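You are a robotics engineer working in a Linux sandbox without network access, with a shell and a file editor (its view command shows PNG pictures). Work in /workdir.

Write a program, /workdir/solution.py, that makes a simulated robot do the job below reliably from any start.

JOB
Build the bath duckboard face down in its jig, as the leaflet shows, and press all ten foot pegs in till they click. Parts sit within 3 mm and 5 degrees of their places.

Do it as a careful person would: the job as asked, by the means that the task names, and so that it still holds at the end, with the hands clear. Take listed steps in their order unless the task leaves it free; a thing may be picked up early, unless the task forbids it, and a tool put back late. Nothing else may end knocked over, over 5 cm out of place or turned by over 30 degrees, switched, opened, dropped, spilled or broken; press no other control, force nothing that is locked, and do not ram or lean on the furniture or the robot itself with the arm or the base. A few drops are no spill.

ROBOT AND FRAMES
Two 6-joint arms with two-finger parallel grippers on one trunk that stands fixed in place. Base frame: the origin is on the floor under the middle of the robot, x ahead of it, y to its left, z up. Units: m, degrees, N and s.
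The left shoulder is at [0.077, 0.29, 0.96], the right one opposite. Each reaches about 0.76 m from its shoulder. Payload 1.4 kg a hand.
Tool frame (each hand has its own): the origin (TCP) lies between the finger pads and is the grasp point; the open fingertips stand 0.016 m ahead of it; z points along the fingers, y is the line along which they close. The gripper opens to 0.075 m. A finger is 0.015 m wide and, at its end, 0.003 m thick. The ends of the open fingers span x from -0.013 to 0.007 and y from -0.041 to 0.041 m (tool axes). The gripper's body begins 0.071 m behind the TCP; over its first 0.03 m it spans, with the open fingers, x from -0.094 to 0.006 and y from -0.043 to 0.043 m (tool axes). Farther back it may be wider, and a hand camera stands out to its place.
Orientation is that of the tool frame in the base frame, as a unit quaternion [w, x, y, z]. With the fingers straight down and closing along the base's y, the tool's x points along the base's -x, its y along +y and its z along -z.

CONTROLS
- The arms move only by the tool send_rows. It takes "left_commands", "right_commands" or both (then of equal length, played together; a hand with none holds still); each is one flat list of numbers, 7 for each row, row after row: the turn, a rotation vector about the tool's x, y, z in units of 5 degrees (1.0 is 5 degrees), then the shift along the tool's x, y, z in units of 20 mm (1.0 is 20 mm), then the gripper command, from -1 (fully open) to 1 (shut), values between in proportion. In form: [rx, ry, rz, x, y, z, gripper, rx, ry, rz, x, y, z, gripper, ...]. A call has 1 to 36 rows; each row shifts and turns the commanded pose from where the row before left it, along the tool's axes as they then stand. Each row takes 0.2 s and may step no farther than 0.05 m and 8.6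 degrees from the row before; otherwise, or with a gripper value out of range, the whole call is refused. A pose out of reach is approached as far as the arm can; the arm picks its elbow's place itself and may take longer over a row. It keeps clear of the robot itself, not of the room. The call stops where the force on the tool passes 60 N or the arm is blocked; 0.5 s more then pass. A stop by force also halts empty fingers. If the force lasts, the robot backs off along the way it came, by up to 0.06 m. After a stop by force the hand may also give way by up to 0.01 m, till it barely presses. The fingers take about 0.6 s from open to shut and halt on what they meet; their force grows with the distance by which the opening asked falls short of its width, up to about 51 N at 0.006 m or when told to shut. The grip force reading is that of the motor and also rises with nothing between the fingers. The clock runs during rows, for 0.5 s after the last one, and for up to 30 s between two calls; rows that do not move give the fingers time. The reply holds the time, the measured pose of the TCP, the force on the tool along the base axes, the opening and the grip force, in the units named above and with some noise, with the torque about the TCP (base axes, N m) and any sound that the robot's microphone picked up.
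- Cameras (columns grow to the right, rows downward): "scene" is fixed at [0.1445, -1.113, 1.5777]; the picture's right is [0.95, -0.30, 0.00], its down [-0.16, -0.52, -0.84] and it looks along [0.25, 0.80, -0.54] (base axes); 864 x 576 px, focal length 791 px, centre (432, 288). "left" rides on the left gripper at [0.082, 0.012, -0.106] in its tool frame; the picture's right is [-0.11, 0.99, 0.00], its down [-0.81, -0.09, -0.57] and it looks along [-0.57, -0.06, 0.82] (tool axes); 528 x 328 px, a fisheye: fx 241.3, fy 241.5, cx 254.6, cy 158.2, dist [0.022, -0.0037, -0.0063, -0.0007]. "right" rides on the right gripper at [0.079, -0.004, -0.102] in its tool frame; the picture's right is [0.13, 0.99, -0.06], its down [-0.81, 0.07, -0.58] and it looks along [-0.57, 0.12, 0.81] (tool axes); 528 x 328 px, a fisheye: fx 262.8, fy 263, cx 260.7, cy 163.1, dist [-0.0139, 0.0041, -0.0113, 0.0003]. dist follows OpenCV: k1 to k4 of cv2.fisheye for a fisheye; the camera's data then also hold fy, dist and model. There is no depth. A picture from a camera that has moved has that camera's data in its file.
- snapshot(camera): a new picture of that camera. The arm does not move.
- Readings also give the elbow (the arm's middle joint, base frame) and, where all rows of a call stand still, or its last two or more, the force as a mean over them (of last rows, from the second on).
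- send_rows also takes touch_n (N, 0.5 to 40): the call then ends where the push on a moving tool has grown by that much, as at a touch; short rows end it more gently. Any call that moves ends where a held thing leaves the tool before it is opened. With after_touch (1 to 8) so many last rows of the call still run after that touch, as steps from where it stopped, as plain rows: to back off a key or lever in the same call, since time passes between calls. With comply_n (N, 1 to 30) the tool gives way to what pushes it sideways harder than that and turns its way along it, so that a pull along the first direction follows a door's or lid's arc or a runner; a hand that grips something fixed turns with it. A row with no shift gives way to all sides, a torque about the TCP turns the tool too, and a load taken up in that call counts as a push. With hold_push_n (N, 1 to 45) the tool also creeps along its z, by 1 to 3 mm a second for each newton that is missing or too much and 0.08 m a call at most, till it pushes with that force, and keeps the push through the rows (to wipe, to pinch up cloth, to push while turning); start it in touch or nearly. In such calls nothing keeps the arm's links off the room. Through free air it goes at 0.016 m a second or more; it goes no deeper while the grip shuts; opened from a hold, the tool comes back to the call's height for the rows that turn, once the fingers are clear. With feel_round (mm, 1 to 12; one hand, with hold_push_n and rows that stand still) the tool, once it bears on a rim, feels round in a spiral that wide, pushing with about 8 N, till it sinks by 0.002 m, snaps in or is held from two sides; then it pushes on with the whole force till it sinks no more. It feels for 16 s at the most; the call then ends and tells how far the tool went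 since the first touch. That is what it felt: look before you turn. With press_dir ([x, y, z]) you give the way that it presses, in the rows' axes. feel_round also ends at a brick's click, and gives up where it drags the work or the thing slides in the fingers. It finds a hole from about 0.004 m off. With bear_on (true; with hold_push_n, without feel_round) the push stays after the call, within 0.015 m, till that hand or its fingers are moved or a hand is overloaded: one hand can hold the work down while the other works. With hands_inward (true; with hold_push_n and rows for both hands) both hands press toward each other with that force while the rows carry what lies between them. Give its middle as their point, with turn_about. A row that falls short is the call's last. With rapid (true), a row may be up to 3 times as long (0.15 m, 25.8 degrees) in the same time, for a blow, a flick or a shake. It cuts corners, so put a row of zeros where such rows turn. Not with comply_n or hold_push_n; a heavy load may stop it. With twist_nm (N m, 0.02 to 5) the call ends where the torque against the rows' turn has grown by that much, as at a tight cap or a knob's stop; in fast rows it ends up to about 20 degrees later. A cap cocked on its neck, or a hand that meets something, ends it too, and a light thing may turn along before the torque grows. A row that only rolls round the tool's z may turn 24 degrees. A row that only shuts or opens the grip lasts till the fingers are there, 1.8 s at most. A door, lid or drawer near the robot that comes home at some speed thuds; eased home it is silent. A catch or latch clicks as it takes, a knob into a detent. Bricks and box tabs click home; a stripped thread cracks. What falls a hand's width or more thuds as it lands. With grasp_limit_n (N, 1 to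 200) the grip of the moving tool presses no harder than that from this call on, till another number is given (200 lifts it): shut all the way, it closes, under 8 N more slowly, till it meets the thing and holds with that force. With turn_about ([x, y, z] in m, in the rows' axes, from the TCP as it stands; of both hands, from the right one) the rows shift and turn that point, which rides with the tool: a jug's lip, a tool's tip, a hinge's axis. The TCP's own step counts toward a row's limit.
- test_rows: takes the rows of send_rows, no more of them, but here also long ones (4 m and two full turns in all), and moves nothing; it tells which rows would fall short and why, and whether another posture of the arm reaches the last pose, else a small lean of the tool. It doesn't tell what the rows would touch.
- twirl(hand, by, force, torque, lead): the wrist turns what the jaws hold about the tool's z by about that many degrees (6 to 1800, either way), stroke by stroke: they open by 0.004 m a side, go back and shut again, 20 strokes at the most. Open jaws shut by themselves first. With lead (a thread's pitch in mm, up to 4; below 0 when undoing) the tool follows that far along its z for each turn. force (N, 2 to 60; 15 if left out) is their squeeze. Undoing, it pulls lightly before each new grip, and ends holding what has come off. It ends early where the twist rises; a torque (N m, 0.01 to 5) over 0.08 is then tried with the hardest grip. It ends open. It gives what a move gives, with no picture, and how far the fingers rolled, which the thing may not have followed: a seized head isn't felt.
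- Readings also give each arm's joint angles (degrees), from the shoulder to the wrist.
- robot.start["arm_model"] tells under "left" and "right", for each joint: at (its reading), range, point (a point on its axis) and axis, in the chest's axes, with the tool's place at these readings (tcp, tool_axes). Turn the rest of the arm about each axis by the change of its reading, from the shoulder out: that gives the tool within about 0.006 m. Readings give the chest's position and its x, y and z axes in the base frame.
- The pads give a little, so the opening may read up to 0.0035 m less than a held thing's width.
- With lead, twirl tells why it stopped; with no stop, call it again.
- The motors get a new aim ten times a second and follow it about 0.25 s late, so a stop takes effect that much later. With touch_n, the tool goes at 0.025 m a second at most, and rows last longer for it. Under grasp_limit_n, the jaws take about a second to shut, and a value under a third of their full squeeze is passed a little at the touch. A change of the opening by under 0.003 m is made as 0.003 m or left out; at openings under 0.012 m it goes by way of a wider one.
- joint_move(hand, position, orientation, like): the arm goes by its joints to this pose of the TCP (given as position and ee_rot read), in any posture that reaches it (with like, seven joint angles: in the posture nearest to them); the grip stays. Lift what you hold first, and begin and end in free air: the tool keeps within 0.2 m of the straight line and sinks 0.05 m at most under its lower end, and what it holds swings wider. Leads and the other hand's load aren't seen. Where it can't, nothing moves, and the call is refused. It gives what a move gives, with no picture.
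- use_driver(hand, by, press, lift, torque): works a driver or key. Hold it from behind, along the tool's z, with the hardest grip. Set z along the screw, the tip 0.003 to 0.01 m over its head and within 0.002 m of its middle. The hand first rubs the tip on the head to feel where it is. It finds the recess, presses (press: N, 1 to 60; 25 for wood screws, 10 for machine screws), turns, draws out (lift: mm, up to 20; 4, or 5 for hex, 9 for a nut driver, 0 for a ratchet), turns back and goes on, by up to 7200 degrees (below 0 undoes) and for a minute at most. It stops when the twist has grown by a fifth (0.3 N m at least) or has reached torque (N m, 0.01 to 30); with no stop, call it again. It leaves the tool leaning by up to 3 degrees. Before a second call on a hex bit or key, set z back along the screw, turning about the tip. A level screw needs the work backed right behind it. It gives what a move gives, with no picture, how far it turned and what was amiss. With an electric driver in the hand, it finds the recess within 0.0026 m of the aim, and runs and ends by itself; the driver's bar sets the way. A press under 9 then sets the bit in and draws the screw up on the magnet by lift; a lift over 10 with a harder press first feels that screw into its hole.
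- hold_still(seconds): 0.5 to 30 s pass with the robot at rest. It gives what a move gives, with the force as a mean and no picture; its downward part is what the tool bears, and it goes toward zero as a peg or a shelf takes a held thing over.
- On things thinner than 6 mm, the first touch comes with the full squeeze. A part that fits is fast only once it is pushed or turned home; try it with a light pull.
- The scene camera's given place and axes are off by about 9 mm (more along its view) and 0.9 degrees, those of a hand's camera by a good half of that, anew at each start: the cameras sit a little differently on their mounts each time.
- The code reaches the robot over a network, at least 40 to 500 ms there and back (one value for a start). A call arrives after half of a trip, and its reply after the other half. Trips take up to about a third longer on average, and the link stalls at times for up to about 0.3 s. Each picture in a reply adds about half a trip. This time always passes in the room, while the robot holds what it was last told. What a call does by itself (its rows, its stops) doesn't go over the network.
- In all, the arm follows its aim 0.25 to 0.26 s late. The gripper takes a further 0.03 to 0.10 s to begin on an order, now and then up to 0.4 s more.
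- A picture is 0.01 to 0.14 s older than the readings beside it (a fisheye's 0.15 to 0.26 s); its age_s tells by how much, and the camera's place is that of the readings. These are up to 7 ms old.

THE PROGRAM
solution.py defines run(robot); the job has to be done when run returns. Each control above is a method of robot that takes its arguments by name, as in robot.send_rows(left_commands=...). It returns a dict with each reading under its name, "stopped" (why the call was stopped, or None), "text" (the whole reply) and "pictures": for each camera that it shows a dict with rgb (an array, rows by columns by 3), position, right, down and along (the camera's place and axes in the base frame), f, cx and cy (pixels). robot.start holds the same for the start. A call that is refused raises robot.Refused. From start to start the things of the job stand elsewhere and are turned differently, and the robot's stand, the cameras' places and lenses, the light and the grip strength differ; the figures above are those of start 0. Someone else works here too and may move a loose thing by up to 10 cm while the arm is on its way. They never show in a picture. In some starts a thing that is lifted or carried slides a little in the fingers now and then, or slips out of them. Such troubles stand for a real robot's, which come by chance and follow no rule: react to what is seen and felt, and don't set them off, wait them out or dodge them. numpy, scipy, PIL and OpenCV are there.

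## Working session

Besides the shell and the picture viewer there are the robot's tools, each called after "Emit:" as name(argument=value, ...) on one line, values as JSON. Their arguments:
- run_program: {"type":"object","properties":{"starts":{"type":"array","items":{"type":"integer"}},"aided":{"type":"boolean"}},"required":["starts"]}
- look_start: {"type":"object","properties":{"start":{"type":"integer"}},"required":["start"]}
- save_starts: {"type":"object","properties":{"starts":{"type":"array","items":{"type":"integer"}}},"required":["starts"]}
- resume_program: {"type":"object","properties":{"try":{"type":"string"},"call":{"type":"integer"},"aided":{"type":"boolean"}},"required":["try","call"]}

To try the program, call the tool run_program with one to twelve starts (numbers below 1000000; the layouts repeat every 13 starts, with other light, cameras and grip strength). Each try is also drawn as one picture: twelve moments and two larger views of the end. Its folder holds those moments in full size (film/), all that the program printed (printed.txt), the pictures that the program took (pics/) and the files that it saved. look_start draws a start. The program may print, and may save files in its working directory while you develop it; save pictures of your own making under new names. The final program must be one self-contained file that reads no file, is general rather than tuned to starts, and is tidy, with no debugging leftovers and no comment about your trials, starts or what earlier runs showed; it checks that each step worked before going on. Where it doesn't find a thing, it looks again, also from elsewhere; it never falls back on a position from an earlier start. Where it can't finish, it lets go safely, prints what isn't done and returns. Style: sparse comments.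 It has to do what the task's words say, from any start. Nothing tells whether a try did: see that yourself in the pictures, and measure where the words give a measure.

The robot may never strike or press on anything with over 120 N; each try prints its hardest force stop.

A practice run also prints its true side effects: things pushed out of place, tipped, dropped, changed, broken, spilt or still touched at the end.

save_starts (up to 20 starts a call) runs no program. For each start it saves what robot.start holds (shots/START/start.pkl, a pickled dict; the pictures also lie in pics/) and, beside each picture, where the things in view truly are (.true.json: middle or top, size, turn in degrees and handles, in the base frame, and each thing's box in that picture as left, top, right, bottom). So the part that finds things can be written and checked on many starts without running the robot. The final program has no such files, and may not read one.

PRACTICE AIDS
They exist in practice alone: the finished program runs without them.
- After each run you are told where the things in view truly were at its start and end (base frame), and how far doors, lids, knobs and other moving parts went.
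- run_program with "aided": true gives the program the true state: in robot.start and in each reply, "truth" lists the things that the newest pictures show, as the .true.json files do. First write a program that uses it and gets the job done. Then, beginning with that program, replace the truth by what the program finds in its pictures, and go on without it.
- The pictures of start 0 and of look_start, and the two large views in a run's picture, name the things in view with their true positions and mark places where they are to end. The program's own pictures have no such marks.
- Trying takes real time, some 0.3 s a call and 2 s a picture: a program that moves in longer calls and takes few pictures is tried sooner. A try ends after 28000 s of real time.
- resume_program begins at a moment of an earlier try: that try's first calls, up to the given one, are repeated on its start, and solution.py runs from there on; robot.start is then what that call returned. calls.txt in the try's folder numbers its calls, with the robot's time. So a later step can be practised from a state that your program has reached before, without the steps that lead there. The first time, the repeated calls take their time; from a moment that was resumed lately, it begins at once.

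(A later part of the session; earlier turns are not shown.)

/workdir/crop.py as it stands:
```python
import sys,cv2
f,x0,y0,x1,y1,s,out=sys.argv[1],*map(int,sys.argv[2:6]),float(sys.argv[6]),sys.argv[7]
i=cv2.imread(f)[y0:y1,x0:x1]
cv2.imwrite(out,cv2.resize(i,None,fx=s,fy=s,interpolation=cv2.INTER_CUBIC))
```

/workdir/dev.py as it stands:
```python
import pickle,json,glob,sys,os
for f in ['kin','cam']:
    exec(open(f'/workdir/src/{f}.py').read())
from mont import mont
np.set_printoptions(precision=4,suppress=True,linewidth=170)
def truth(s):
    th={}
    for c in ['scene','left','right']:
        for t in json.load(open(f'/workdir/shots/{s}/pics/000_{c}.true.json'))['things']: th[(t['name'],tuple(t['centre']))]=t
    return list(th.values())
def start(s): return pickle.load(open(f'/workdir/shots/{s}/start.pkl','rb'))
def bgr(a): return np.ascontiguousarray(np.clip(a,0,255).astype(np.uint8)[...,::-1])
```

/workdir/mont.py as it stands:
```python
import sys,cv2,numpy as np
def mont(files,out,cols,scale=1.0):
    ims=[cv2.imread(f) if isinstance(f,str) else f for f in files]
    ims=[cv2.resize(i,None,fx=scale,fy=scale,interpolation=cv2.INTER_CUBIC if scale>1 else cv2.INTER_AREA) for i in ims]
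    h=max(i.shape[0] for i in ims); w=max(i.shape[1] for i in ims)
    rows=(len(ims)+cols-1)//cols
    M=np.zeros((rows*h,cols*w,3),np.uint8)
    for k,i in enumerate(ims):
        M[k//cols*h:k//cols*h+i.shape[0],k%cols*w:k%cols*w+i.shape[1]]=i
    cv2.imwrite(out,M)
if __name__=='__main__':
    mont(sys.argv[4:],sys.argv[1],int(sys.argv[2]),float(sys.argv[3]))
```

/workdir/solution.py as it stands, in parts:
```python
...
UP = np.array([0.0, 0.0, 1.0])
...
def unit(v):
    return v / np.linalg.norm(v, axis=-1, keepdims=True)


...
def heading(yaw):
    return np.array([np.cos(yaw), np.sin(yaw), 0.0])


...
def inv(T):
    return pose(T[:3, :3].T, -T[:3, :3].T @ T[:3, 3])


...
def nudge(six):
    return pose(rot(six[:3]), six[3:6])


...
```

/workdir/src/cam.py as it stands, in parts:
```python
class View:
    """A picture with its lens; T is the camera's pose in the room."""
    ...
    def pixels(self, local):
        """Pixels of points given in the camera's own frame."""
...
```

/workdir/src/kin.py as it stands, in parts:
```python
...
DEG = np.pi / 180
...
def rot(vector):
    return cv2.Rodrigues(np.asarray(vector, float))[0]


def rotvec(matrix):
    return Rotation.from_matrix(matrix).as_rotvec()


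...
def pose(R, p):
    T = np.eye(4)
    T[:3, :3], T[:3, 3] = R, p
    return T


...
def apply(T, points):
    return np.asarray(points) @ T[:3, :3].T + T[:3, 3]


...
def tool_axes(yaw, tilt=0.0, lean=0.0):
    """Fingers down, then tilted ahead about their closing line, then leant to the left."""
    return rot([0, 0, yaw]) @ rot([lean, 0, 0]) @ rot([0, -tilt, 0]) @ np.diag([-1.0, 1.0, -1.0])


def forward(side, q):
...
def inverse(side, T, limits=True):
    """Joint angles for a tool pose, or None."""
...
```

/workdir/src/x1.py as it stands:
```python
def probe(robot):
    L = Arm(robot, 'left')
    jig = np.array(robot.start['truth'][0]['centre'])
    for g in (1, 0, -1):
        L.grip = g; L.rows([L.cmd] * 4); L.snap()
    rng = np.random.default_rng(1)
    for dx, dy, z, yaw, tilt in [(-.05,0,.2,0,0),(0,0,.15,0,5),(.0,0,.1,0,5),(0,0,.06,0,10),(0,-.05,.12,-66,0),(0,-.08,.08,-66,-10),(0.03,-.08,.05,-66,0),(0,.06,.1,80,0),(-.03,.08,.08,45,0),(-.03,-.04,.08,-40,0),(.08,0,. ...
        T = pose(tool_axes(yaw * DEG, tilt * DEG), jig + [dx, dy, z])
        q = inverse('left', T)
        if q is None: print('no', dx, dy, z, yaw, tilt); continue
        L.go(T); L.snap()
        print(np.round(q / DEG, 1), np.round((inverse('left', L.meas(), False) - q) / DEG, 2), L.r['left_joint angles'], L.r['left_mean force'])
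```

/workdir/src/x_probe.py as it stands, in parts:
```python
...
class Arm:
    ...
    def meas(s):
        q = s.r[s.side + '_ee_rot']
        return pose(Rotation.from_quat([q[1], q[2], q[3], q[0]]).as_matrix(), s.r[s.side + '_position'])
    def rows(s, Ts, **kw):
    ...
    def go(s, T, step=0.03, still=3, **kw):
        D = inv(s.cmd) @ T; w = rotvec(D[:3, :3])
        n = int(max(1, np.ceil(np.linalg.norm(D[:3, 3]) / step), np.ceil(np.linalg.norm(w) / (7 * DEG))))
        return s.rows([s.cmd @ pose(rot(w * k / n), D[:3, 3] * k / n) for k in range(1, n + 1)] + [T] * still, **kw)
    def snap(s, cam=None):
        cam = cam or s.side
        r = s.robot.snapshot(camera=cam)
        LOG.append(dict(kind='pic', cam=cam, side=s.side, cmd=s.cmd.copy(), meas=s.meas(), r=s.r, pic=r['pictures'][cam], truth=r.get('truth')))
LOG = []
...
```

```bash
cd /workdir; cat >> src/kin.py <<'E'


def jacobian(side, q, point=(0, 0, 0)):
    """Shift of a tool point (rows 0-2) and turn (rows 3-5) per joint, in base axes."""
    T = forward(side, q)
    J = np.zeros((6, 6))
    for k, step in enumerate(np.eye(6) * 1e-5):
        moved = forward(side, q + step)
        J[:3, k] = apply(moved, point) - apply(T, point)
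        J[3:, k] = rotvec(moved[:3, :3] @ T[:3, :3].T)
    return J / 1e-5
E
cat > t4.py <<'E'
from dev import *
for s in [1000, 2001, 3002, 40003, 50004, 600005, 700006, 800007, 900008, 123456, 654321, 999999]:
    a=truth(s);b=truth(s%13)
    print(s,s%13,len(a),len(b),[ (t['name'],t['centre'],t['tilt']) for t in a if min(np.linalg.norm(np.subtract(t['centre'],u['centre'])) for u in b)>0.0015])
d=pickle.load(open('runs/003_start5/log.pkl','rb'))
X=[];Y=[]
for e in d['log']:
    if e['kind']=='move':
        q=inverse('left',e['meas'],False);qc=inverse('left',e['cmd'],False)
        X.append(qc-q);Y.append(jacobian('left',q).T@np.r_[e['r']['left_mean force'],e['r']['left_moment']])
X=np.array(X);Y=np.array(Y)
print(np.c_[X/DEG,Y].round(2))
for k in range(6): print(k,np.polyfit(X[:,k],Y[:,k],1))
E
python3 t4.py
```

```text
1000 12 16 16 []
2001 12 16 16 [('foot peg', [0.444, -0.405, 0.74], 90)]
3002 12 16 16 []
40003 2 16 16 []
50004 6 16 16 []
600005 3 16 16 []
700006 8 16 16 []
800007 0 16 16 []
900008 5 16 16 []
123456 8 16 16 []
654321 5 16 16 []
999999 0 16 16 []
[[-0.09 -0.07  0.1  -0.04  0.06 -0.03  0.03 -0.05 -0.15 -0.07  0.02 -0.02]
 [-0.11 -0.07  0.09 -0.04  0.06 -0.05 -0.05  0.01  0.1   0.07 -0.02  0.04]
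 [-0.11 -0.07  0.09 -0.04  0.06 -0.05 -0.05 -0.   -0.02 -0.04 -0.04 -0.03]
 [ 0.31  0.59 -0.26  0.8   0.5   0.43 -0.29  1.45  2.68  2.09 -0.1   0.01]
 [ 0.22  0.3   0.37 -0.79  0.46  0.35 -0.15  0.52  1.24  1.21 -0.07 -0.01]
 [ 0.21  0.26  0.67 -1.05  0.46  0.35  0.03 -0.48 -0.59 -0.32 -0.03 -0.1 ]
 [ 0.01 -1.25  0.62 -0.96  0.35  0.29 -0.03 -0.73 -2.6  -2.16 -0.06 -0.08]
 [-0.35  0.57 -0.16  0.4   0.07  0.56  0.45  1.88  3.25  2.8  -0.03 -0.42]
 [ 0.19 -1.41  0.66 -0.55 -0.04 -0.36  0.29 -1.12 -2.98 -2.4  -0.05 -0.39]
 [ 0.07 -1.2   1.14 -1.14  0.02  0.1  -0.11 -0.45 -1.25 -0.93 -0.1  -0.23]
 [-0.18  0.61 -0.43  0.5   0.14  0.41  0.17  1.3   2.79  2.17 -0.   -0.21]
 [ 0.41  0.27  0.15 -1.15  0.32 -0.32 -0.1   1.08  2.48  2.06 -0.03  0.09]
 [-0.11 -1.19  0.01  0.88 -0.41 -0.22  0.23 -0.18 -1.47 -1.32  0.15  0.05]
 [ 0.2   0.74 -0.8   0.84 -0.53  0.4  -0.08  0.7   1.92  1.43  0.05  0.02]
 [-0.19  0.81 -0.68  0.32  0.5   0.55  0.07  1.8   3.13  2.91 -0.11 -0.13]
 [-0.3   0.73 -1.34  0.18 -0.35 -0.26  0.15  0.46  0.6   0.49  0.12  0.1 ]
 [-0.04  0.96 -1.13  1.14  0.56 -0.18  0.04  0.6   1.64  1.27 -0.02 -0.02]]
0 [-29.7725   0.039 ]
1 [49.5176  0.3706]
2 [-101.6811    0.5386]
3 [49.6735  0.5817]
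4 [-9.3079  0.0018]
5 [-8.109 -0.062]
```

View /workdir/runs/004_start1/pics/000_scene.png

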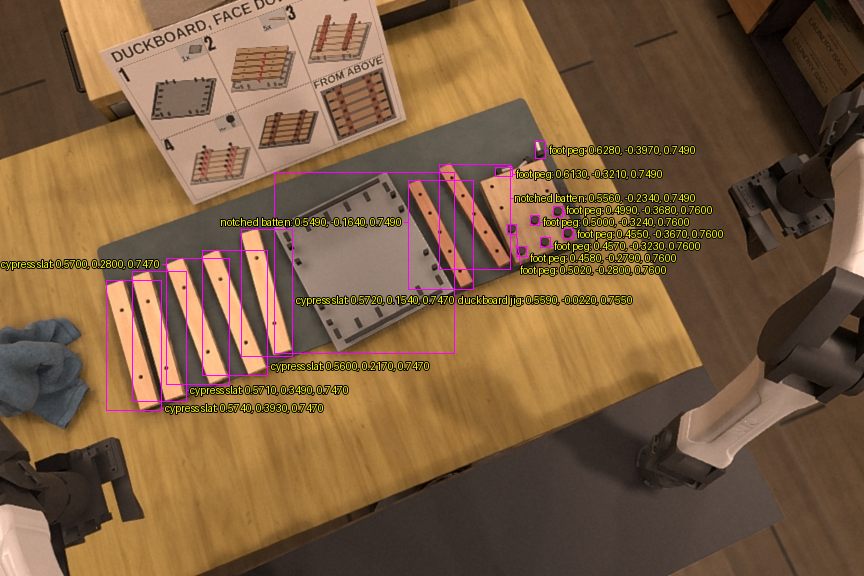

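```bash
cd /workdir; cat > src/x2.py <<'E'
np.set_printoptions(precision=2,suppress=True,linewidth=200)
def probe(robot):
    L = Arm(robot, 'left')
    j = robot.start['truth'][0]; jig = np.array(j['centre']); z0 = j['foot_top_z'][0]
    def show(tag):
        q = inverse('left', L.meas(), False); qc = inverse('left', L.cmd, False)
        print(tag, L.meas()[:3,3]*1000, 'cmd-meas', (L.cmd[:3,3]-L.meas()[:3,3])*1000, 'q', q/DEG, 'dq', (qc-q)/DEG, L.r.get('left_mean force', L.r['left_force']), L.r['left_moment'])
    L.grip = 1
    for tilt, dx in ((0, -0.03), (30, 0.04)):
        R = tool_axes(-8*DEG, tilt*DEG)
        L.go(pose(R, [jig[0]+dx, jig[1], z0+0.07])); show('above'); L.snap()
        L.go(pose(R, [jig[0]+dx, jig[1], z0-0.005]), step=0.004, still=0, touch_n=6); show('touch'); 
        print(L.r['stopped'], [l for l in L.r['text'].split('\n') if not l.startswith(('left_','right_','chest'))])
        L.cmd = L.meas()
        L.rows([L.cmd]*3); show('still'); L.snap()
        q0 = inverse('left', L.cmd, False)
        J = jacobian('left', q0, (0,0,0.016))
        for F in (5, 10, 15, 20, 30, 20, 10, 0):
            q = q0 + J[2] * -F / np.array([80,80,80,20,20,20])
            L.go(forward('left', q), step=0.005, still=4); show('F%d'%F)
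            if L.r['stopped']: L.cmd = L.meas(); break
            if F in (15, 30): L.snap()
        print('J', J[2]*100)
        L.go(pose(R, [jig[0]+dx, jig[1], z0+0.07])); show('above')
    Tj = pose(rot([0,0,j['yaw']*DEG]), [jig[0], jig[1], z0])
    s = j['size'][0]/0.27
    R = tool_axes(24*DEG, 0)
    L.go(pose(R, apply(Tj, [-0.0485*s, -0.07, 0.07])))
    L.go(pose(R, apply(Tj, [-0.0485*s, -0.07, 0.04]))); L.snap()
    for y in (-.09,-.1,-.11,-.12,-.13):
        L.go(pose(R, apply(Tj, [-0.0485*s, y, 0.04])), step=0.004); show('push'); L.snap(); print(LOG[-1]['truth'][0])
E
cat src/kin.py src/x_probe.py src/x2.py > solution.py
```

```text
(no output)
```

Emit:
run_program(starts=[5], aided=true)

```text
start 5: the program ran to its end; ended at 75 s after 45 calls; force stops 0; side effects: the hand isn't clear of db jig; picture: runs/006_start5/film.png
truly, at the start (base frame, m): duckboard jig middle [0.504, 0.227, 0.757], turned -66.0 degrees; cypress slat middle [0.444, 0.397, 0.749], turned -171.0 degrees; cypress slat middle [0.423, 0.451, 0.749], turned -166.0 degrees; cypress slat middle [0.416, 0.497, 0.749], turned 16.0 degrees; cypress slat middle [0.389, 0.568, 0.749], turned -165.0 degrees; cypress slat middle [0.395, 0.618, 0.749], turned -164.0 degrees; notched batten middle [0.324, 0.06, 0.744], turned -174.0 degrees; notched batten middle [0.531, -0.008, 0.751], turned 102.0 degrees; foot peg middle [0.439, -0.076, 0.761], turned -31.0 degrees; foot peg middle [0.452, -0.127, 0.761], turned -54.0 degrees; foot peg middle [0.459, -0.158, 0.761], turned -19.0 degrees; foot peg middle [0.498, -0.052, 0.762], turned 39.0 degrees; foot peg middle [0.509, -0.095, 0.762], turned -16.0 degrees; foot peg middle [0.525, -0.158, 0.761], turned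 144.0 degrees; foot peg middle [0.646, -0.032, 0.751], turned -106.0 degrees; foot peg middle [0.651, -0.105, 0.751], turned 157.0 degrees
truly, at the end (base frame, m): duckboard jig middle [0.504, 0.227, 0.757], turned -66.0 degrees; cypress slat middle [0.444, 0.397, 0.749], turned -171.0 degrees; cypress slat middle [0.423, 0.451, 0.749], turned -166.0 degrees; cypress slat middle [0.416, 0.497, 0.749], turned 16.0 degrees; cypress slat middle [0.389, 0.568, 0.749], turned -165.0 degrees; cypress slat middle [0.395, 0.618, 0.749], turned -164.0 degrees; notched batten middle [0.324, 0.06, 0.744], turned -174.0 degrees; notched batten middle [0.531, -0.008, 0.751], turned 102.0 degrees; foot peg middle [0.439, -0.076, 0.761], turned -32.0 degrees; foot peg middle [0.452, -0.127, 0.761], turned -54.0 degrees; foot peg middle [0.459, -0.158, 0.761], turned -19.0 degrees; foot peg middle [0.498, -0.052, 0.762], turned 39.0 degrees; foot peg middle [0.509, -0.095, 0.762], turned -16.0 degrees; foot peg middle [0.525, -0.158, 0.761], turned 144.0 degrees; foot peg middle [0.645, -0.031, 0.751], turned 165.0 degrees; foot peg middle [0.65, -0.105, 0.751], turned -114.0 degrees
 [-8.63 44.98 97.05  8.39 -0.75 -1.12] dq [-0.23  9.18  5.06  9.1   1.07  0.23] [-1.34, 0.05, 28.43] [-0.06, 0.21, -0.03]
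F20 [544.8 223.8 769. ] cmd-meas [-75.1   12.59 -69.59] q [-8.61 44.15 96.52  8.55 -0.67 -1.06] dq [-0.25  6.55  3.44  6.2   1.    0.16] [-3.79, 0.15, 20.47] [-0.01, 0.23, -0.01]
F10 [547.3 222.8 772.6] cmd-meas [-36.2    7.17 -38.24] q [-8.7  43.9  96.17  8.68 -0.62 -1.02] dq [-0.16  3.34  1.64  3.34  0.96  0.12] [0.34, 0.09, 9.79] [-0.01, 0.18, -0.01]
F0 [548.6 223.6 775.1] cmd-meas [0.3 0.5 0.2] q [-8.67 43.67 96.01  8.84 -0.43 -0.81] dq [-0.19  0.11 -0.35  0.43  0.78 -0.1 ] [-1.58, 0.18, 0.06] [-0.05, -0.04, -0.04]
J [  0.   -48.31 -30.04  -9.55   0.04  -0.01]
above [538.9 226.1 800.1] cmd-meas [ 5.1  0.9 12.9] q [-8.67 40.53 93.82 17.18 -0.06 -0.88] dq [ 0.04 -1.42 -0.31  0.2   0.38  0.33] [-1.77, 0.19, -3.02] [-0.07, -0.09, 0.03]
push [400.  236.9 777.9] cmd-meas [ 3.22 -4.82  5.1 ] q [ -6.97  38.75 101.1   41.6    0.35 -30.63] dq [-0.47 -1.19  0.45 -0.72 -0.35 -0.81] [6.64, 0.17, -2.13] [0.04, 0.08, -0.09]
{'name': 'duckboard jig', 'centre': [0.504, 0.227, 0.757], 'size': [0.254, 0.226, 0.029], 'yaw': -66.0, 'tilt': 0, 'foot_top_z': [0.743, 0.772]}
push [391.3 232.7 778.3] cmd-meas [ 2.79 -4.69  4.7 ] q [ -7.74  37.38 103.48  40.7    0.3  -31.4 ] dq [-0.48 -1.31  0.72 -0.97 -0.3  -0.83] [5.78, -0.09, -1.92] [0.02, 0.09, -0.09]
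{'name': 'duckboard jig', 'centre': [0.504, 0.227, 0.757], 'size': [0.254, 0.226, 0.029], 'yaw': -66.0, 'tilt': 0, 'foot_top_z': [0.743, 0.772]}
push [381.3 228.2 778.5] cmd-meas [ 3.65 -4.26  4.5 ] q [ -8.66  35.68 106.45  39.34   0.31 -32.31] dq [-0.39 -1.06  0.32 -0.72 -0.31 -0.74] [6.08, -0.17, -1.96] [0.06, 0.05, -0.05]
{'name': 'duckboard jig', 'centre': [0.504, 0.227, 0.757], 'size': [0.254, 0.226, 0.029], 'yaw': -66.0, 'tilt': 0, 'foot_top_z': [0.743, 0.772]}
push [371.8 224.3 778.6] cmd-meas [ 4.02 -4.43  4.4 ] q [ -9.53  34.3  108.89  38.43   0.35 -33.18] dq [-0.39 -1.11  0.37 -0.87 -0.35 -0.73] [5.51, -0.18, -1.73] [0.07, 0.1, -0.07]
{'name': 'duckboard jig', 'centre': [0.504, 0.227, 0.757], 'size': [0.254, 0.226, 0.029], 'yaw': -66.0, 'tilt': 0, 'foot_top_z': [0.743, 0.772]}
push [363.  219.8 779.2] cmd-meas [ 3.68 -3.99  3.8 ] q [-10.45  32.78 111.35  37.34   0.26 -34.11] dq [-0.37 -0.99  0.32 -0.8  -0.26 -0.71] [5.99, -0.5, -2.17] [0.06, 0.07, -0.05]
{'name': 'duckboard jig', 'centre': [0.504, 0.227, 0.757], 'size': [0.254, 0.226, 0.029], 'yaw': -66.0, 'tilt': 0, 'foot_top_z': [0.743, 0.772]}
```

```bash
cd /workdir; head -28 runs/006_start5/printed.txt;  python3 mont.py v/a.png 4 0.95 $(ls runs/006_start5/pics/*_left.png | tail -n +2 | awk 'NR!=9 && NR!=14')
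```

```text
above [472.4 226.1 817.5] cmd-meas [ 1.6  0.9 -4.5] q [-9.8  49.44 71.3  59.   -0.32 -2.23] dq [-0.01  0.98 -0.69 -0.03  0.32  0.42] [-10.41, 1.55, 0.09] [-0.07, -0.04, 0.03]
STOP stopped in row 17 (left hand): the force on the tool changed by as much as was asked; the commanded pose now lies on the row's line, as far along as the tool got
touch [476.7 224.  767.4] cmd-meas [ -2.7   3.  -29.4] q [-9.95 54.67 73.58 51.14 -0.39 -2.27] dq [ 0.14  3.22  1.23 -3.83  0.39  0.46] [-0.3, 0.0, 0.3] [-0.05, 0.0, 0.0]
stopped in row 17 (left hand): the force on the tool changed by as much as was asked; the commanded pose now lies on the row's line, as far along as the tool got ['clock: 6.9', "left joints allow a turn about the tool's z of: [120.0, -120.0]", "stopped in row 17 (left hand): the force on the tool changed by as much as was asked; the commanded pose now lies on the row's line, as far along as the tool got"]
still [476.7 224.  767.4] cmd-meas [0. 0. 0.] q [-9.95 54.67 73.58 51.14 -0.39 -2.27] dq [0. 0. 0. 0. 0. 0.] [-0.17, -0.06, 0.09] [0.05, -0.01, 0.0]
F5 [476.6 224.3 766.4] cmd-meas [ -6.43   0.98 -11.72] q [-9.86 54.72 73.71 50.93 -0.51 -2.3 ] dq [-0.09  1.39  0.54 -0.38  0.16  0.03] [-1.09, 0.29, 4.8] [0.0, 0.0, -0.03]
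F10 [476.5 223.9 765.5] cmd-meas [-13.27   2.72 -23.3 ] q [-9.95 54.82 73.75 50.81 -0.39 -2.39] dq [ 0.01  2.73  1.18 -0.85  0.09  0.13] [-1.23, 0.11, 8.25] [-0.03, 0.01, -0.02]
F15 [476.2 223.8 764.3] cmd-meas [-20.32   4.24 -34.34] q [-9.97 55.   73.72 50.77 -0.41 -2.4 ] dq [ 0.02  4.    1.88 -1.41  0.14  0.15] [-0.6, 0.09, 12.71] [-0.01, -0.09, -0.01]
F20 [476.1 224.5 763.5] cmd-meas [-27.95   5.03 -45.52] q [-9.88 55.16 73.64 50.81 -0.42 -2.31] dq [-0.07  5.29  2.63 -2.03  0.2   0.06] [-0.9, 0.14, 16.45] [0.03, -0.14, 0.03]
F30 [475.1 223.9 761.1] cmd-meas [-43.55   8.8  -66.24] q [-9.92 55.44 73.74 50.65 -0.56 -2.36] dq [-0.02  7.9   3.88 -3.05  0.42  0.12] [-0.95, 0.23, 25.63] [-0.07, -0.18, -0.02]
F20 [476.4 224.7 763.2] cmd-meas [-28.25   4.83 -45.22] q [-9.76 55.34 73.37 50.98 -0.66 -2.2 ] dq [-0.18  5.11  2.9  -2.21  0.44 -0.05] [2.53, -0.44, 17.3] [-0.05, -0.11, 0.01]
F10 [476.7 224.7 765.3] cmd-meas [-13.47   1.92 -23.1 ] q [-9.8  55.08 73.33 51.18 -0.53 -2.24] dq [-0.14  2.48  1.59 -1.22  0.22 -0.02] [-1.72, 0.04, 9.44] [0.02, -0.17, -0.03]
F0 [476.6 224.3 767.4] cmd-meas [ 0.1 -0.3  0. ] q [-9.86 54.86 73.25 51.49 -0.53 -2.18] dq [-0.08 -0.19  0.33 -0.35  0.14 -0.08] [-0.18, 0.19, 1.05] [0.0, -0.07, -0.01]
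J [  0.   -40.37 -18.84   4.12  -0.3   -0.03]
above [470.5 226.7 802.7] cmd-meas [ 3.5  0.3 10.3] q [-9.76 51.39 71.45 58.05 -0.32 -2.19] dq [-0.05 -0.96 -0.85  0.92  0.32  0.38] [-0.12, -0.27, -2.78] [-0.07, -0.05, 0.05]
above [540.6 224.7 804.7] cmd-meas [3.4 2.3 8.3] q [-8.92 40.1  93.54 17.44  0.28 -0.91] dq [ 0.28 -0.99 -0.02 -0.06  0.03  0.36] [7.62, -1.67, -1.29] [0.0, 0.09, 0.05]
STOP stopped in row 15 (left hand): the force on the tool changed by as much as was asked; the commanded pose now lies on the row's line, as far along as the tool got
touch [548.9 224.1 775.3] cmd-meas [ -4.9   2.9 -37.3] q [-8.86 43.78 95.66  9.28  0.35 -0.91] dq [ 0.23  4.8   0.84 -4.35 -0.04  0.36] [0.2, -0.7, 0.4] [-0.01, 0.07, 0.01]
stopped in row 15 (left hand): the force on the tool changed by as much as was asked; the commanded pose now lies on the row's line, as far along as the tool got ['clock: 33.6', "left joints allow a turn about the tool's z of: [120.0, -120.0]", "stopped in row 15 (left hand): the force on the tool changed by as much as was asked; the commanded pose now lies on the row's line, as far along as the tool got"]
still [548.9 224.1 775.3] cmd-meas [0. 0. 0.] q [-8.86 43.78 95.66  9.28  0.35 -0.91] dq [0. 0. 0. 0. 0. 0.] [-0.24, -0.19, 0.64] [0.01, 0.0, -0.04]
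F5 [548.3 224.3 774. ] cmd-meas [-17.79   2.65 -19.89] q [-8.81 43.83 95.93  8.94  0.25 -1.  ] dq [-0.06  1.68  0.8   1.7   0.1   0.09] [2.71, -0.8, 6.01] [0.01, 0.19, 0.04]
F10 [547.2 223.6 772.3] cmd-meas [-36.1    6.37 -37.94] q [-8.86 43.98 96.02  8.91  0.12 -0.97] dq [0.   3.25 1.78 3.11 0.23 0.07] [-1.51, 0.0, 10.61] [0.03, 0.11, 0.0]
F15 [546.5 224.1 771. ] cmd-meas [-55.7    9.02 -54.89] q [-8.77 44.07 96.19  8.76 -0.02 -1.03] dq [-0.1   4.9   2.69  4.63  0.36  0.13] [-1.44, -0.2, 15.36] [-0.02, 0.2, 0.03]
F20 [545.3 223.9 769.1] cmd-meas [-75.6   12.49 -69.69] q [-8.81 44.24 96.29  8.73 -0.05 -0.97] dq [-0.05  6.46  3.67  6.02  0.38  0.07] [-1.53, 0.06, 19.79] [0.0, 0.26, 0.07]
F30 [539.1 224.2 759.9] cmd-meas [-113.54   19.05  -89.12] q [-8.63 44.98 97.05  8.39 -0.75 -1.12] dq [-0.23  9.18  5.06  9.1   1.07  0.23] [-1.34, 0.05, 28.43] [-0.06, 0.21, -0.03]
F20 [544.8 223.8 769. ] cmd-meas [-75.1   12.59 -69.59] q [-8.61 44.15 96.52  8.55 -0.67 -1.06] dq [-0.25  6.55  3.44  6.2   1.    0.16] [-3.79, 0.15, 20.47] [-0.01, 0.23, -0.01]
F10 [547.3 222.8 772.6] cmd-meas [-36.2    7.17 -38.24] q [-8.7  43.9  96.17  8.68 -0.62 -1.02] dq [-0.16  3.34  1.64  3.34  0.96  0.12] [0.34, 0.09, 9.79] [-0.01, 0.18, -0.01]
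F0 [548.6 223.6 775.1] cmd-meas [0.3 0.5 0.2] q [-8.67 43.67 96.01  8.84 -0.43 -0.81] dq [-0.19  0.11 -0.35  0.43  0.78 -0.1 ] [-1.58, 0.18, 0.06] [-0.05, -0.04, -0.04]
```

View /workdir/v/a.png

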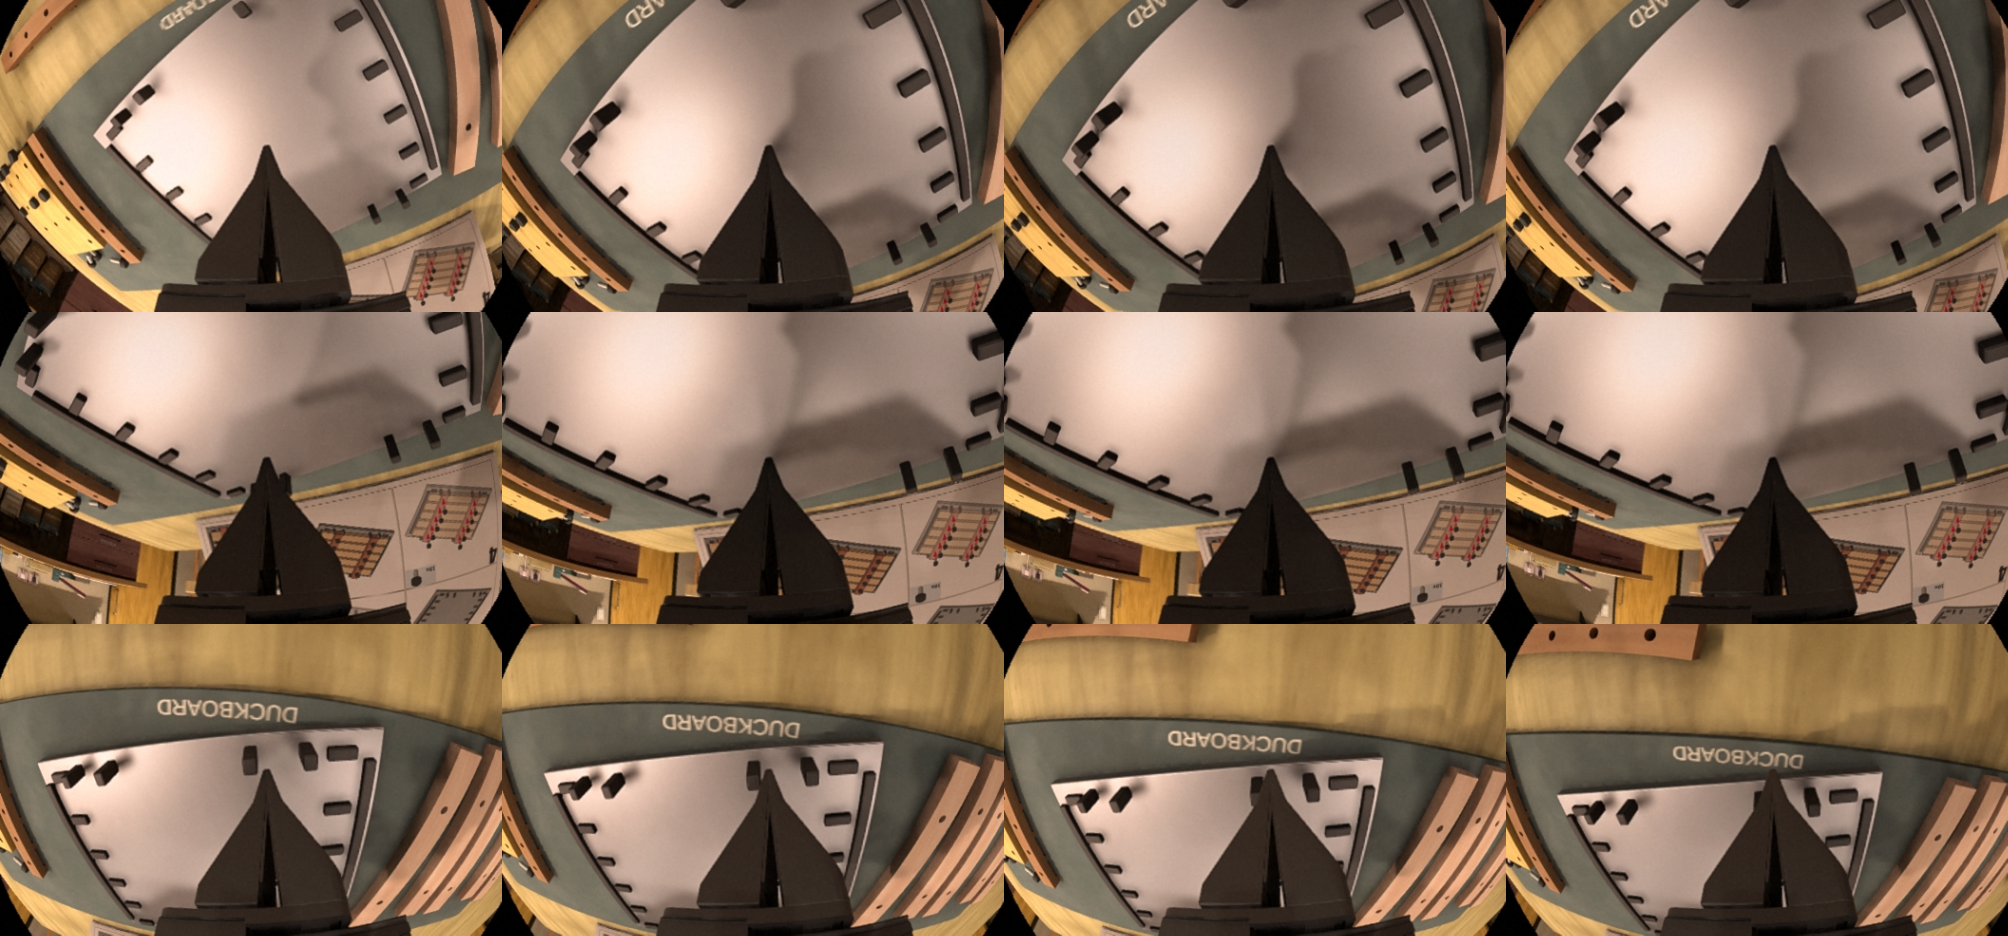

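```bash
cd /workdir
cat > src/fit.py <<'E'


class Shape:
    """Edge samples of a rigid thing, and the boxes that hide what lies behind it."""

    def __init__(self):
        self.rows, self.boxes, self.rounds = [], [], []

    def edge(self, a, b, face_a, face_b, kind, gap):
        length = np.linalg.norm(b - a)
        count = max(1, int(length / gap))
        margin = min(0.0025, 0.4 * length) / length
        for t in (np.linspace(margin, 1 - margin, count) if count > 1 else [0.5]):
            self.rows.append(np.r_[a + t * (b - a), (b - a) / length, face_a, face_b, kind])

    def box(self, centre, size, kind, gap, top_only=False):
        centre, half, axes = np.asarray(centre, float), np.asarray(size) / 2, np.eye(3)
        self.boxes.append(np.r_[centre - half, centre + half])
        for k, i, j in ((0, 1, 2), (1, 0, 2), (2, 0, 1)):
            for si in (-1, 1):
                for sj in (-1, 1):
                    if top_only and (k == 2 or sj < 0):
                        continue
                    middle = centre + si * half[i] * axes[i] + sj * half[j] * axes[j]
                    self.edge(middle - half[k] * axes[k], middle + half[k] * axes[k], si * axes[i], sj * axes[j], kind, gap)

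    def hole(self, centre, radius):
        for angle in np.arange(10) * np.pi / 5:
            out = heading(angle)
            self.rows.append(np.r_[centre + radius * out, np.cross(UP, out), out, UP, HOLE])

    def done(self):
        self.rows, self.boxes = np.array(self.rows), np.array(self.boxes)
        return self

    def outline(self, eye):
        """Points, tangents, outward directions and kinds of the edges that face an eye."""
        point, tangent, a, b, kind = np.split(self.rows, [3, 6, 9, 12], axis=1)
        kind = kind[:, 0].astype(int)
        sight = unit(eye - point)
        sees_a, sees_b = (sight * a).sum(1), (sight * b).sum(1)
        keep = np.where((kind == HOLE) | (kind == RIM), sees_b > 0.1, sees_a * sees_b < 0)
        outward = np.where(((kind == HOLE) | (kind == RIM))[:, None], a, a + b)
        return point[keep], tangent[keep], outward[keep], kind[keep]

    def hides(self, eye, points, grow):
        rays = points - eye
        length = np.linalg.norm(rays, axis=1)
        inverse_ray = 1 / np.where(np.abs(rays) < 1e-9, 1e-9, rays)[:, None]
        near = (self.boxes[:, :3] - grow - eye) * inverse_ray
        far = (self.boxes[:, 3:] + grow - eye) * inverse_ray
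        enter, leave = np.minimum(near, far).max(2), np.maximum(near, far).min(2)
        return ((enter < leave) & (enter > 0) & (enter < 1 - 0.003 / length[:, None])).any(1)


DARK, HOLE, WOOD, RIM = range(4)


def sample(image, uv):
    uv = np.asarray(uv, np.float32)
    return cv2.remap(image, uv[..., 0], uv[..., 1], cv2.INTER_LINEAR, borderMode=cv2.BORDER_REPLICATE)
E
cat > jigfit.py <<'E'
from dev import *
exec(open('src/fit.py').read())
NAMES='plate sx sl sw sh pitch bx bw bl bh px pd py pw pl ph hx hy'.split()
D0=np.array([5,105,20,8,5,42,125,8,200,7,65,16.5,109,8,8,26,135,120])*1e-3
def jig_shape(D):
    plate,sx,sl,sw,sh,pitch,bx,bw,bl,bh,px,pd,py,pw,pl,ph,hx,hy=D
    S=Shape()
    S.box([0,0,-plate/2],[2*hx,2*hy,plate],RIM,0.0141,True)
    for a in (-1,1):
        for k in range(6): S.box([a*sx,(k-2.5)*pitch,sh/2],[sl,sw,sh],DARK,0.0056)
        S.box([a*bx,0,bh/2],[bw,bl,bh],DARK,0.0121)
        for b in (-1,1):
            for c in (-1,1): S.box([a*px+c*pd,b*py,ph/2],[pw,pl,ph],DARK,0.0056)
    return S.done()
def measure(v,S,T,reach,mask=None):
    # T: object in camera
    eye=inv(T)[:3,3]
    point,tan,out,kind=S.outline(eye)
    idx=np.array([np.argmin(np.abs(S.rows[:,:3]-p).sum(1)) for p in point])
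    uv=v.pixels(apply(T,point)); t=unit(v.pixels(apply(T,point+1e-4*tan))-uv); n=t[:,::-1]*[1,-1]
    n*=np.sign((n*(v.pixels(apply(T,point+1e-4*out))-uv)).sum(1))[:,None]
    H,W=v.rgb.shape[:2]
    ok=~S.hides(eye,point,0.0)&(uv[:,0]>4)&(uv[:,0]<W-5)&(uv[:,1]>4)&(uv[:,1]<H-5)
    ok&=sample(v.usable.astype(np.float32),uv[None])[0]>0.99
    g=cv2.GaussianBlur(v.rgb.mean(2),(0,0),0.6)
    st=np.arange(-reach-1,reach+1.01,0.5)
    pr=sample(g,uv[:,None]+n[:,None]*st[None,:,None])
    gr=(pr[:,2:]-pr[:,:-2])*np.where(kind==RIM,-1,1)[:,None]; st=st[1:-1]
    peak=(gr[:,1:-1]>=gr[:,2:])&(gr[:,1:-1]>gr[:,:-2])
    sc=np.where(peak,gr[:,1:-1],0)*np.exp(-0.5*(st[1:-1]/reach)**2)
    k=sc.argmax(1)+1; r=np.arange(len(k))
    a,b,c=gr[r,k-1],gr[r,k],gr[r,k+1]
    off=st[k]+0.25*(a-c)/np.minimum(a-2*b+c,-1e-6)
    ok&=sc.max(1)>6
    return idx[ok],(uv+n*off[:,None])[ok],n[ok],kind[ok]
def refine(v,S,T,reaches=(8,6,4,3,2,2)):
    for reach in reaches:
        idx,uv,n,kind=measure(v,S,T,reach)
        P=S.rows[idx,:3]
        f=lambda x:((v.pixels(apply(T@nudge(x),P))-uv)*n).sum(1)
        o=optimize.least_squares(f,np.zeros(6),loss='cauchy',f_scale=reach/4,x_scale=0.01)
        T=T@nudge(o.x)
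    return T,np.median(np.abs(o.fun)),len(idx)
def coarse(v,S,T,R=30):
    g=np.log(cv2.GaussianBlur(v.rgb.mean(2),(0,0),1.5)+10); gx=cv2.Sobel(g,cv2.CV_32F,1,0)*v.usable; gy=cv2.Sobel(g,cv2.CV_32F,0,1)*v.usable
    m=np.hypot(gx,gy)+0.5; gx/=m; gy/=m
    best=(-1e9,)
    for roll in np.arange(-6,6.1,1.5)*DEG:
      for dz in (-.012,-.006,0,.006,.012):
        T1=pose(rot([0,0,roll]),[0,0,dz])@T
        point,tan,out,kind=S.outline(inv(T1)[:3,3])
        uv=v.pixels(apply(T1,point)); t=unit(v.pixels(apply(T1,point+1e-4*tan))-uv); n=t[:,::-1]*[1,-1]
        n*=(np.sign((n*(v.pixels(apply(T1,point+1e-4*out))-uv)).sum(1))*np.where(kind==RIM,-1,1))[:,None]
        dx=(v.pixels(apply(pose(rot([0,1/v.focal[0],0]),0)@T1,point))-uv);dy=(v.pixels(apply(pose(rot([1/v.focal[0],0,0]),0)@T1,point))-uv)
        G=np.mgrid[-R:R+1:2,-R:R+1:2].reshape(2,-1).T
        U=uv[None]+G[:,0,None,None]*dx+G[:,1,None,None]*dy
        sc=(sample(gx,U)*n[:,0]+sample(gy,U)*n[:,1]).sum(1)
        k=sc.argmax()
        if sc[k]>best[0]: best=(sc[k],pose(rot([G[k,1]/v.focal[0],G[k,0]/v.focal[0],0]),0)@T1)
    return best[1]
def dark_mask(v):
    d=(v.rgb.max(2)<75).astype(np.uint8)
    d=cv2.morphologyEx(d,cv2.MORPH_OPEN,np.ones((17,17),np.uint8))
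    v.usable=cv2.dilate(d,np.ones((13,13),np.uint8))==0
def draw(v,S,T,k=2):
    im=cv2.resize(bgr(v.rgb),None,fx=k,fy=k,interpolation=cv2.INTER_CUBIC)
    p=S.outline(inv(T)[:3,3])[0]
    for u in (v.pixels(apply(T,p))+0.5)*k-0.5:
        if abs(u).max()<5000: cv2.circle(im,tuple(int(round(x)) for x in u),1,(0,255,0),-1)
    return im
def jig_truth(th):
    j=[t for t in th if 'jig' in t['name']][0]; s=(j['size'][0]+j['size'][1])/0.51
    return pose(rot([0,0,j['yaw']*DEG]),j['centre'][:2]+[j['foot_top_z'][0]+0.005*s]),s
if __name__=='__main__':
    S=jig_shape(D0); obs=[]
    for run in ['003_start5','006_start5']:
        d=pickle.load(open(f'runs/{run}/log.pkl','rb')); Tj,s=jig_truth(d['start']['truth'])
        for e in d['log']:
            if e['kind']!='pic': continue
            v=View(e['pic']); dark_mask(v)
            T=inv(v.T)@Tj; T[:3,3]/=s
            try: T,res,n=refine(v,S,coarse(v,S,T))
            except Exception as ex: continue
            Tm=T.copy();Tm[:3,3]*=s
            E=inv(v.T)@Tj@inv(Tm)
            print(run,round(res,2),n,rotvec(E[:3,:3]).round(4)/DEG,E[:3,3]*1000)
            if res<0.7 and n>80: obs.append([v,T,e,s,Tj])
    for st in range(20):
        v=View(start(st)['pictures']['scene']); Tj,s=jig_truth(truth(st)); dark_mask(v)
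        T=inv(v.T)@Tj; T[:3,3]/=s
        T,res,n=refine(v,S,coarse(v,S,T),(3,2,2))
        if res<0.3: obs.append([v,T,None,s,Tj])
    D=D0.copy()
    for it in range(3):
        S=jig_shape(D)
        dS=np.array([(jig_shape(D+1e-6*e).rows[:,:3]-S.rows[:,:3])/1e-6 for e in np.eye(len(D))])
        N=len(D)+2
        A=np.eye(N)*1e3;b=np.zeros(N); A[5,5]=1e16;allr=[]
        A[-1,-1]=A[-2,-2]=1
        for o in obs:
            v=o[0]; o[1]=T=refine(v,S,o[1],(2,2))[0]
            idx,uv,n,kind=measure(v,S,T,2); P=S.rows[idx,:3]
            f=lambda T,P:((v.pixels(apply(T,P))-uv)*n).sum(1)
            r=f(T,P); w=1/(1+(r/0.4)**2); allr.append(np.median(abs(r)))
            Jp=np.array([(f(T@nudge(e*1e-6),P)-r)/1e-6 for e in np.eye(6)]).T
            Jd=np.array([(f(T,P+1e-6*x[idx])-r)/1e-6 for x in dS]+[np.where(kind==RIM,-1,1)*(v.dist is None),np.where(kind==RIM,-1,1)*(v.dist is not None)]).T
            sw=np.sqrt(w)[:,None];Jp*=sw;Jd*=sw;r=r*sw[:,0]
            Jd-=Jp@np.linalg.lstsq(Jp,Jd,rcond=None)[0]
            A+=Jd.T@Jd;b-=Jd.T@r
        x=np.linalg.solve(A,b);D+=x[:-2]
        print(len(obs),np.mean(allr),dict(zip(NAMES,(D*1000).round(2).tolist())),x[-2:])
    pickle.dump([(o[1],{k:x for k,x in o[2].items() if k!='pic'},o[0].T,o[3],o[4]) for o in obs if o[2]],open('obs5.pkl','wb'))
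    mont([draw(o[0],S,o[1]) for o in (obs[4],obs[7],obs[16],obs[26])],'v/a.png',2,0.9)
E
python3 jigfit.py
```

```text
003_start5 0.24 260 [ 3.3403  0.6532 -3.9706] [-0.4846  7.4951  5.4151]
003_start5 0.24 211 [ 3.1742  0.8766 -3.8847] [-2.2379  6.5312  5.0403]
003_start5 0.27 260 [ 3.1513  0.699  -3.9305] [-1.2029  6.2408  4.9984]
003_start5 0.27 315 [ 2.7387  0.4412 -3.8274] [-0.8947  4.7553  5.4996]
003_start5 0.37 253 [ 3.1054  0.1089 -3.9076] [1.0956 3.4937 4.7493]
003_start5 0.42 227 [ 3.2315 -0.0859 -3.9992] [2.222  4.0107 5.0481]
003_start5 0.44 180 [ 3.3518  0.0115 -3.9821] [2.4882 2.8147 6.2681]
003_start5 0.4 169 [ 1.2147 -0.9339 -5.0535] [ 2.2282 -3.7585  3.3087]
003_start5 0.43 194 [ 2.7044  3.1169 -1.9939] [-7.9924  5.0061  7.7738]
003_start5 0.45 202 [ 3.6956  1.7819 -2.9164] [-5.9216  8.0882  6.5486]
003_start5 0.43 175 [ 1.6902 -0.0516 -4.4576] [ 1.6147 -1.4168  4.4918]
003_start5 0.4 122 [ 3.518  -0.4985 -3.73  ] [2.2574 0.815  6.7028]
003_start5 0.38 187 [ 3.094   0.8422 -3.8274] [1.1731 6.3371 6.524 ]
003_start5 0.27 207 [ 2.9622  1.0256 -3.856 ] [-1.9477 10.0379  3.7303]
003_start5 0.33 191 [ 2.372  -0.0516 -4.4519] [ 4.9871 -2.1297  2.8285]
003_start5 nan 0 [ 4.6352  7.5974 -7.1161] [ 5.1355 -0.1368 25.8755]
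003_start5 0.34 238 [ 3.2372 -0.0172 -4.1081] [-5.3642  7.7118  5.5632]
006_start5 0.42 207 [ 2.9966  0.0115 -4.1597] [1.1915 5.8282 5.4752]
006_start5 0.41 171 [ 3.0424  0.0344 -4.1711] [2.7278 4.8754 5.7936]
006_start5 0.42 169 [ 2.8648  0.0286 -4.1539] [2.6696 6.7181 3.3615]
006_start5 0.41 164 [ 2.7903  0.1089 -4.1081] [2.2988 9.1665 1.1603]
006_start5 0.34 142 [ 3.1856 -0.1604 -4.0852] [ 0.319  -2.5859  6.7207]
006_start5 0.27 96 [ 3.0367 -0.1776 -4.0795] [ 1.4413 -2.5149  7.1161]
006_start5 0.32 99 [ 2.5267  0.0458 -3.8044] [2.1711 1.0434 6.7214]
006_start5 0.46 77 [-1.8965 -1.673  -6.1593] [ 8.3923 -0.6129 11.3714]
006_start5 0.46 217 [ 3.6497  1.3522 -3.0882] [-2.306   8.5127  5.7584]
006_start5 0.44 193 [ 3.6727  1.6501 -3.3575] [-1.2119  9.1628  6.5268]
006_start5 0.43 177 [ 3.7242  1.6215 -3.3862] [-0.9663  9.2795  6.8321]
006_start5 0.41 163 [ 3.707   1.7876 -3.3575] [-1.3635  9.0743  6.5923]
006_start5 0.37 138 [ 3.73    1.4439 -3.4148] [-0.2313  9.143   7.048 ]
006_start5 0.4 132 [ 3.8216  1.6272 -3.3747] [-0.3825  9.3606  6.4084]
48 0.31283205632250083 {'plate': 5.0, 'sx': 105.11, 'sl': 19.48, 'sw': 8.22, 'sh': 5.3, 'pitch': 42.0, 'bx': 124.97, 'bw': 8.0, 'bl': 199.52, 'bh': 5.79, 'px': 65.07, 'pd': 16.51, 'py': 108.41, 'pw': 7.63, 'pl': 8.57, 'ph': 25.39, 'hx': 134.52, 'hy': 119.52} [-0.1381 -0.1362]
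48 0.248941286689592 {'plate': 5.0, 'sx': 105.11, 'sl': 19.35, 'sw': 8.29, 'sh': 5.35, 'pitch': 42.0, 'bx': 124.91, 'bw': 7.96, 'bl': 199.32, 'bh': 5.51, 'px': 65.07, 'pd': 16.5, 'py': 108.17, 'pw': 7.5, 'pl': 8.8, 'ph': 24.03, 'hx': 134.3, 'hy': 119.3} [-0.137  -0.1202]
48 0.23436275911404061 {'plate': 5.0, 'sx': 105.1, 'sl': 19.31, 'sw': 8.32, 'sh': 5.35, 'pitch': 42.0, 'bx': 124.88, 'bw': 7.94, 'bl': 199.25, 'bh': 5.42, 'px': 65.07, 'pd': 16.5, 'py': 108.07, 'pw': 7.48, 'pl': 8.91, 'ph': 22.47, 'hx': 134.19, 'hy': 119.19} [-0.1411 -0.1203]
numpy/_core/fromnumeric.py:3860: RuntimeWarning: Mean of empty slice.
  return _methods._mean(a, axis=axis, dtype=dtype,
numpy/_core/_methods.py:144: RuntimeWarning: invalid value encountered in scalar divide
  ret = ret.dtype.type(ret / rcount)
```

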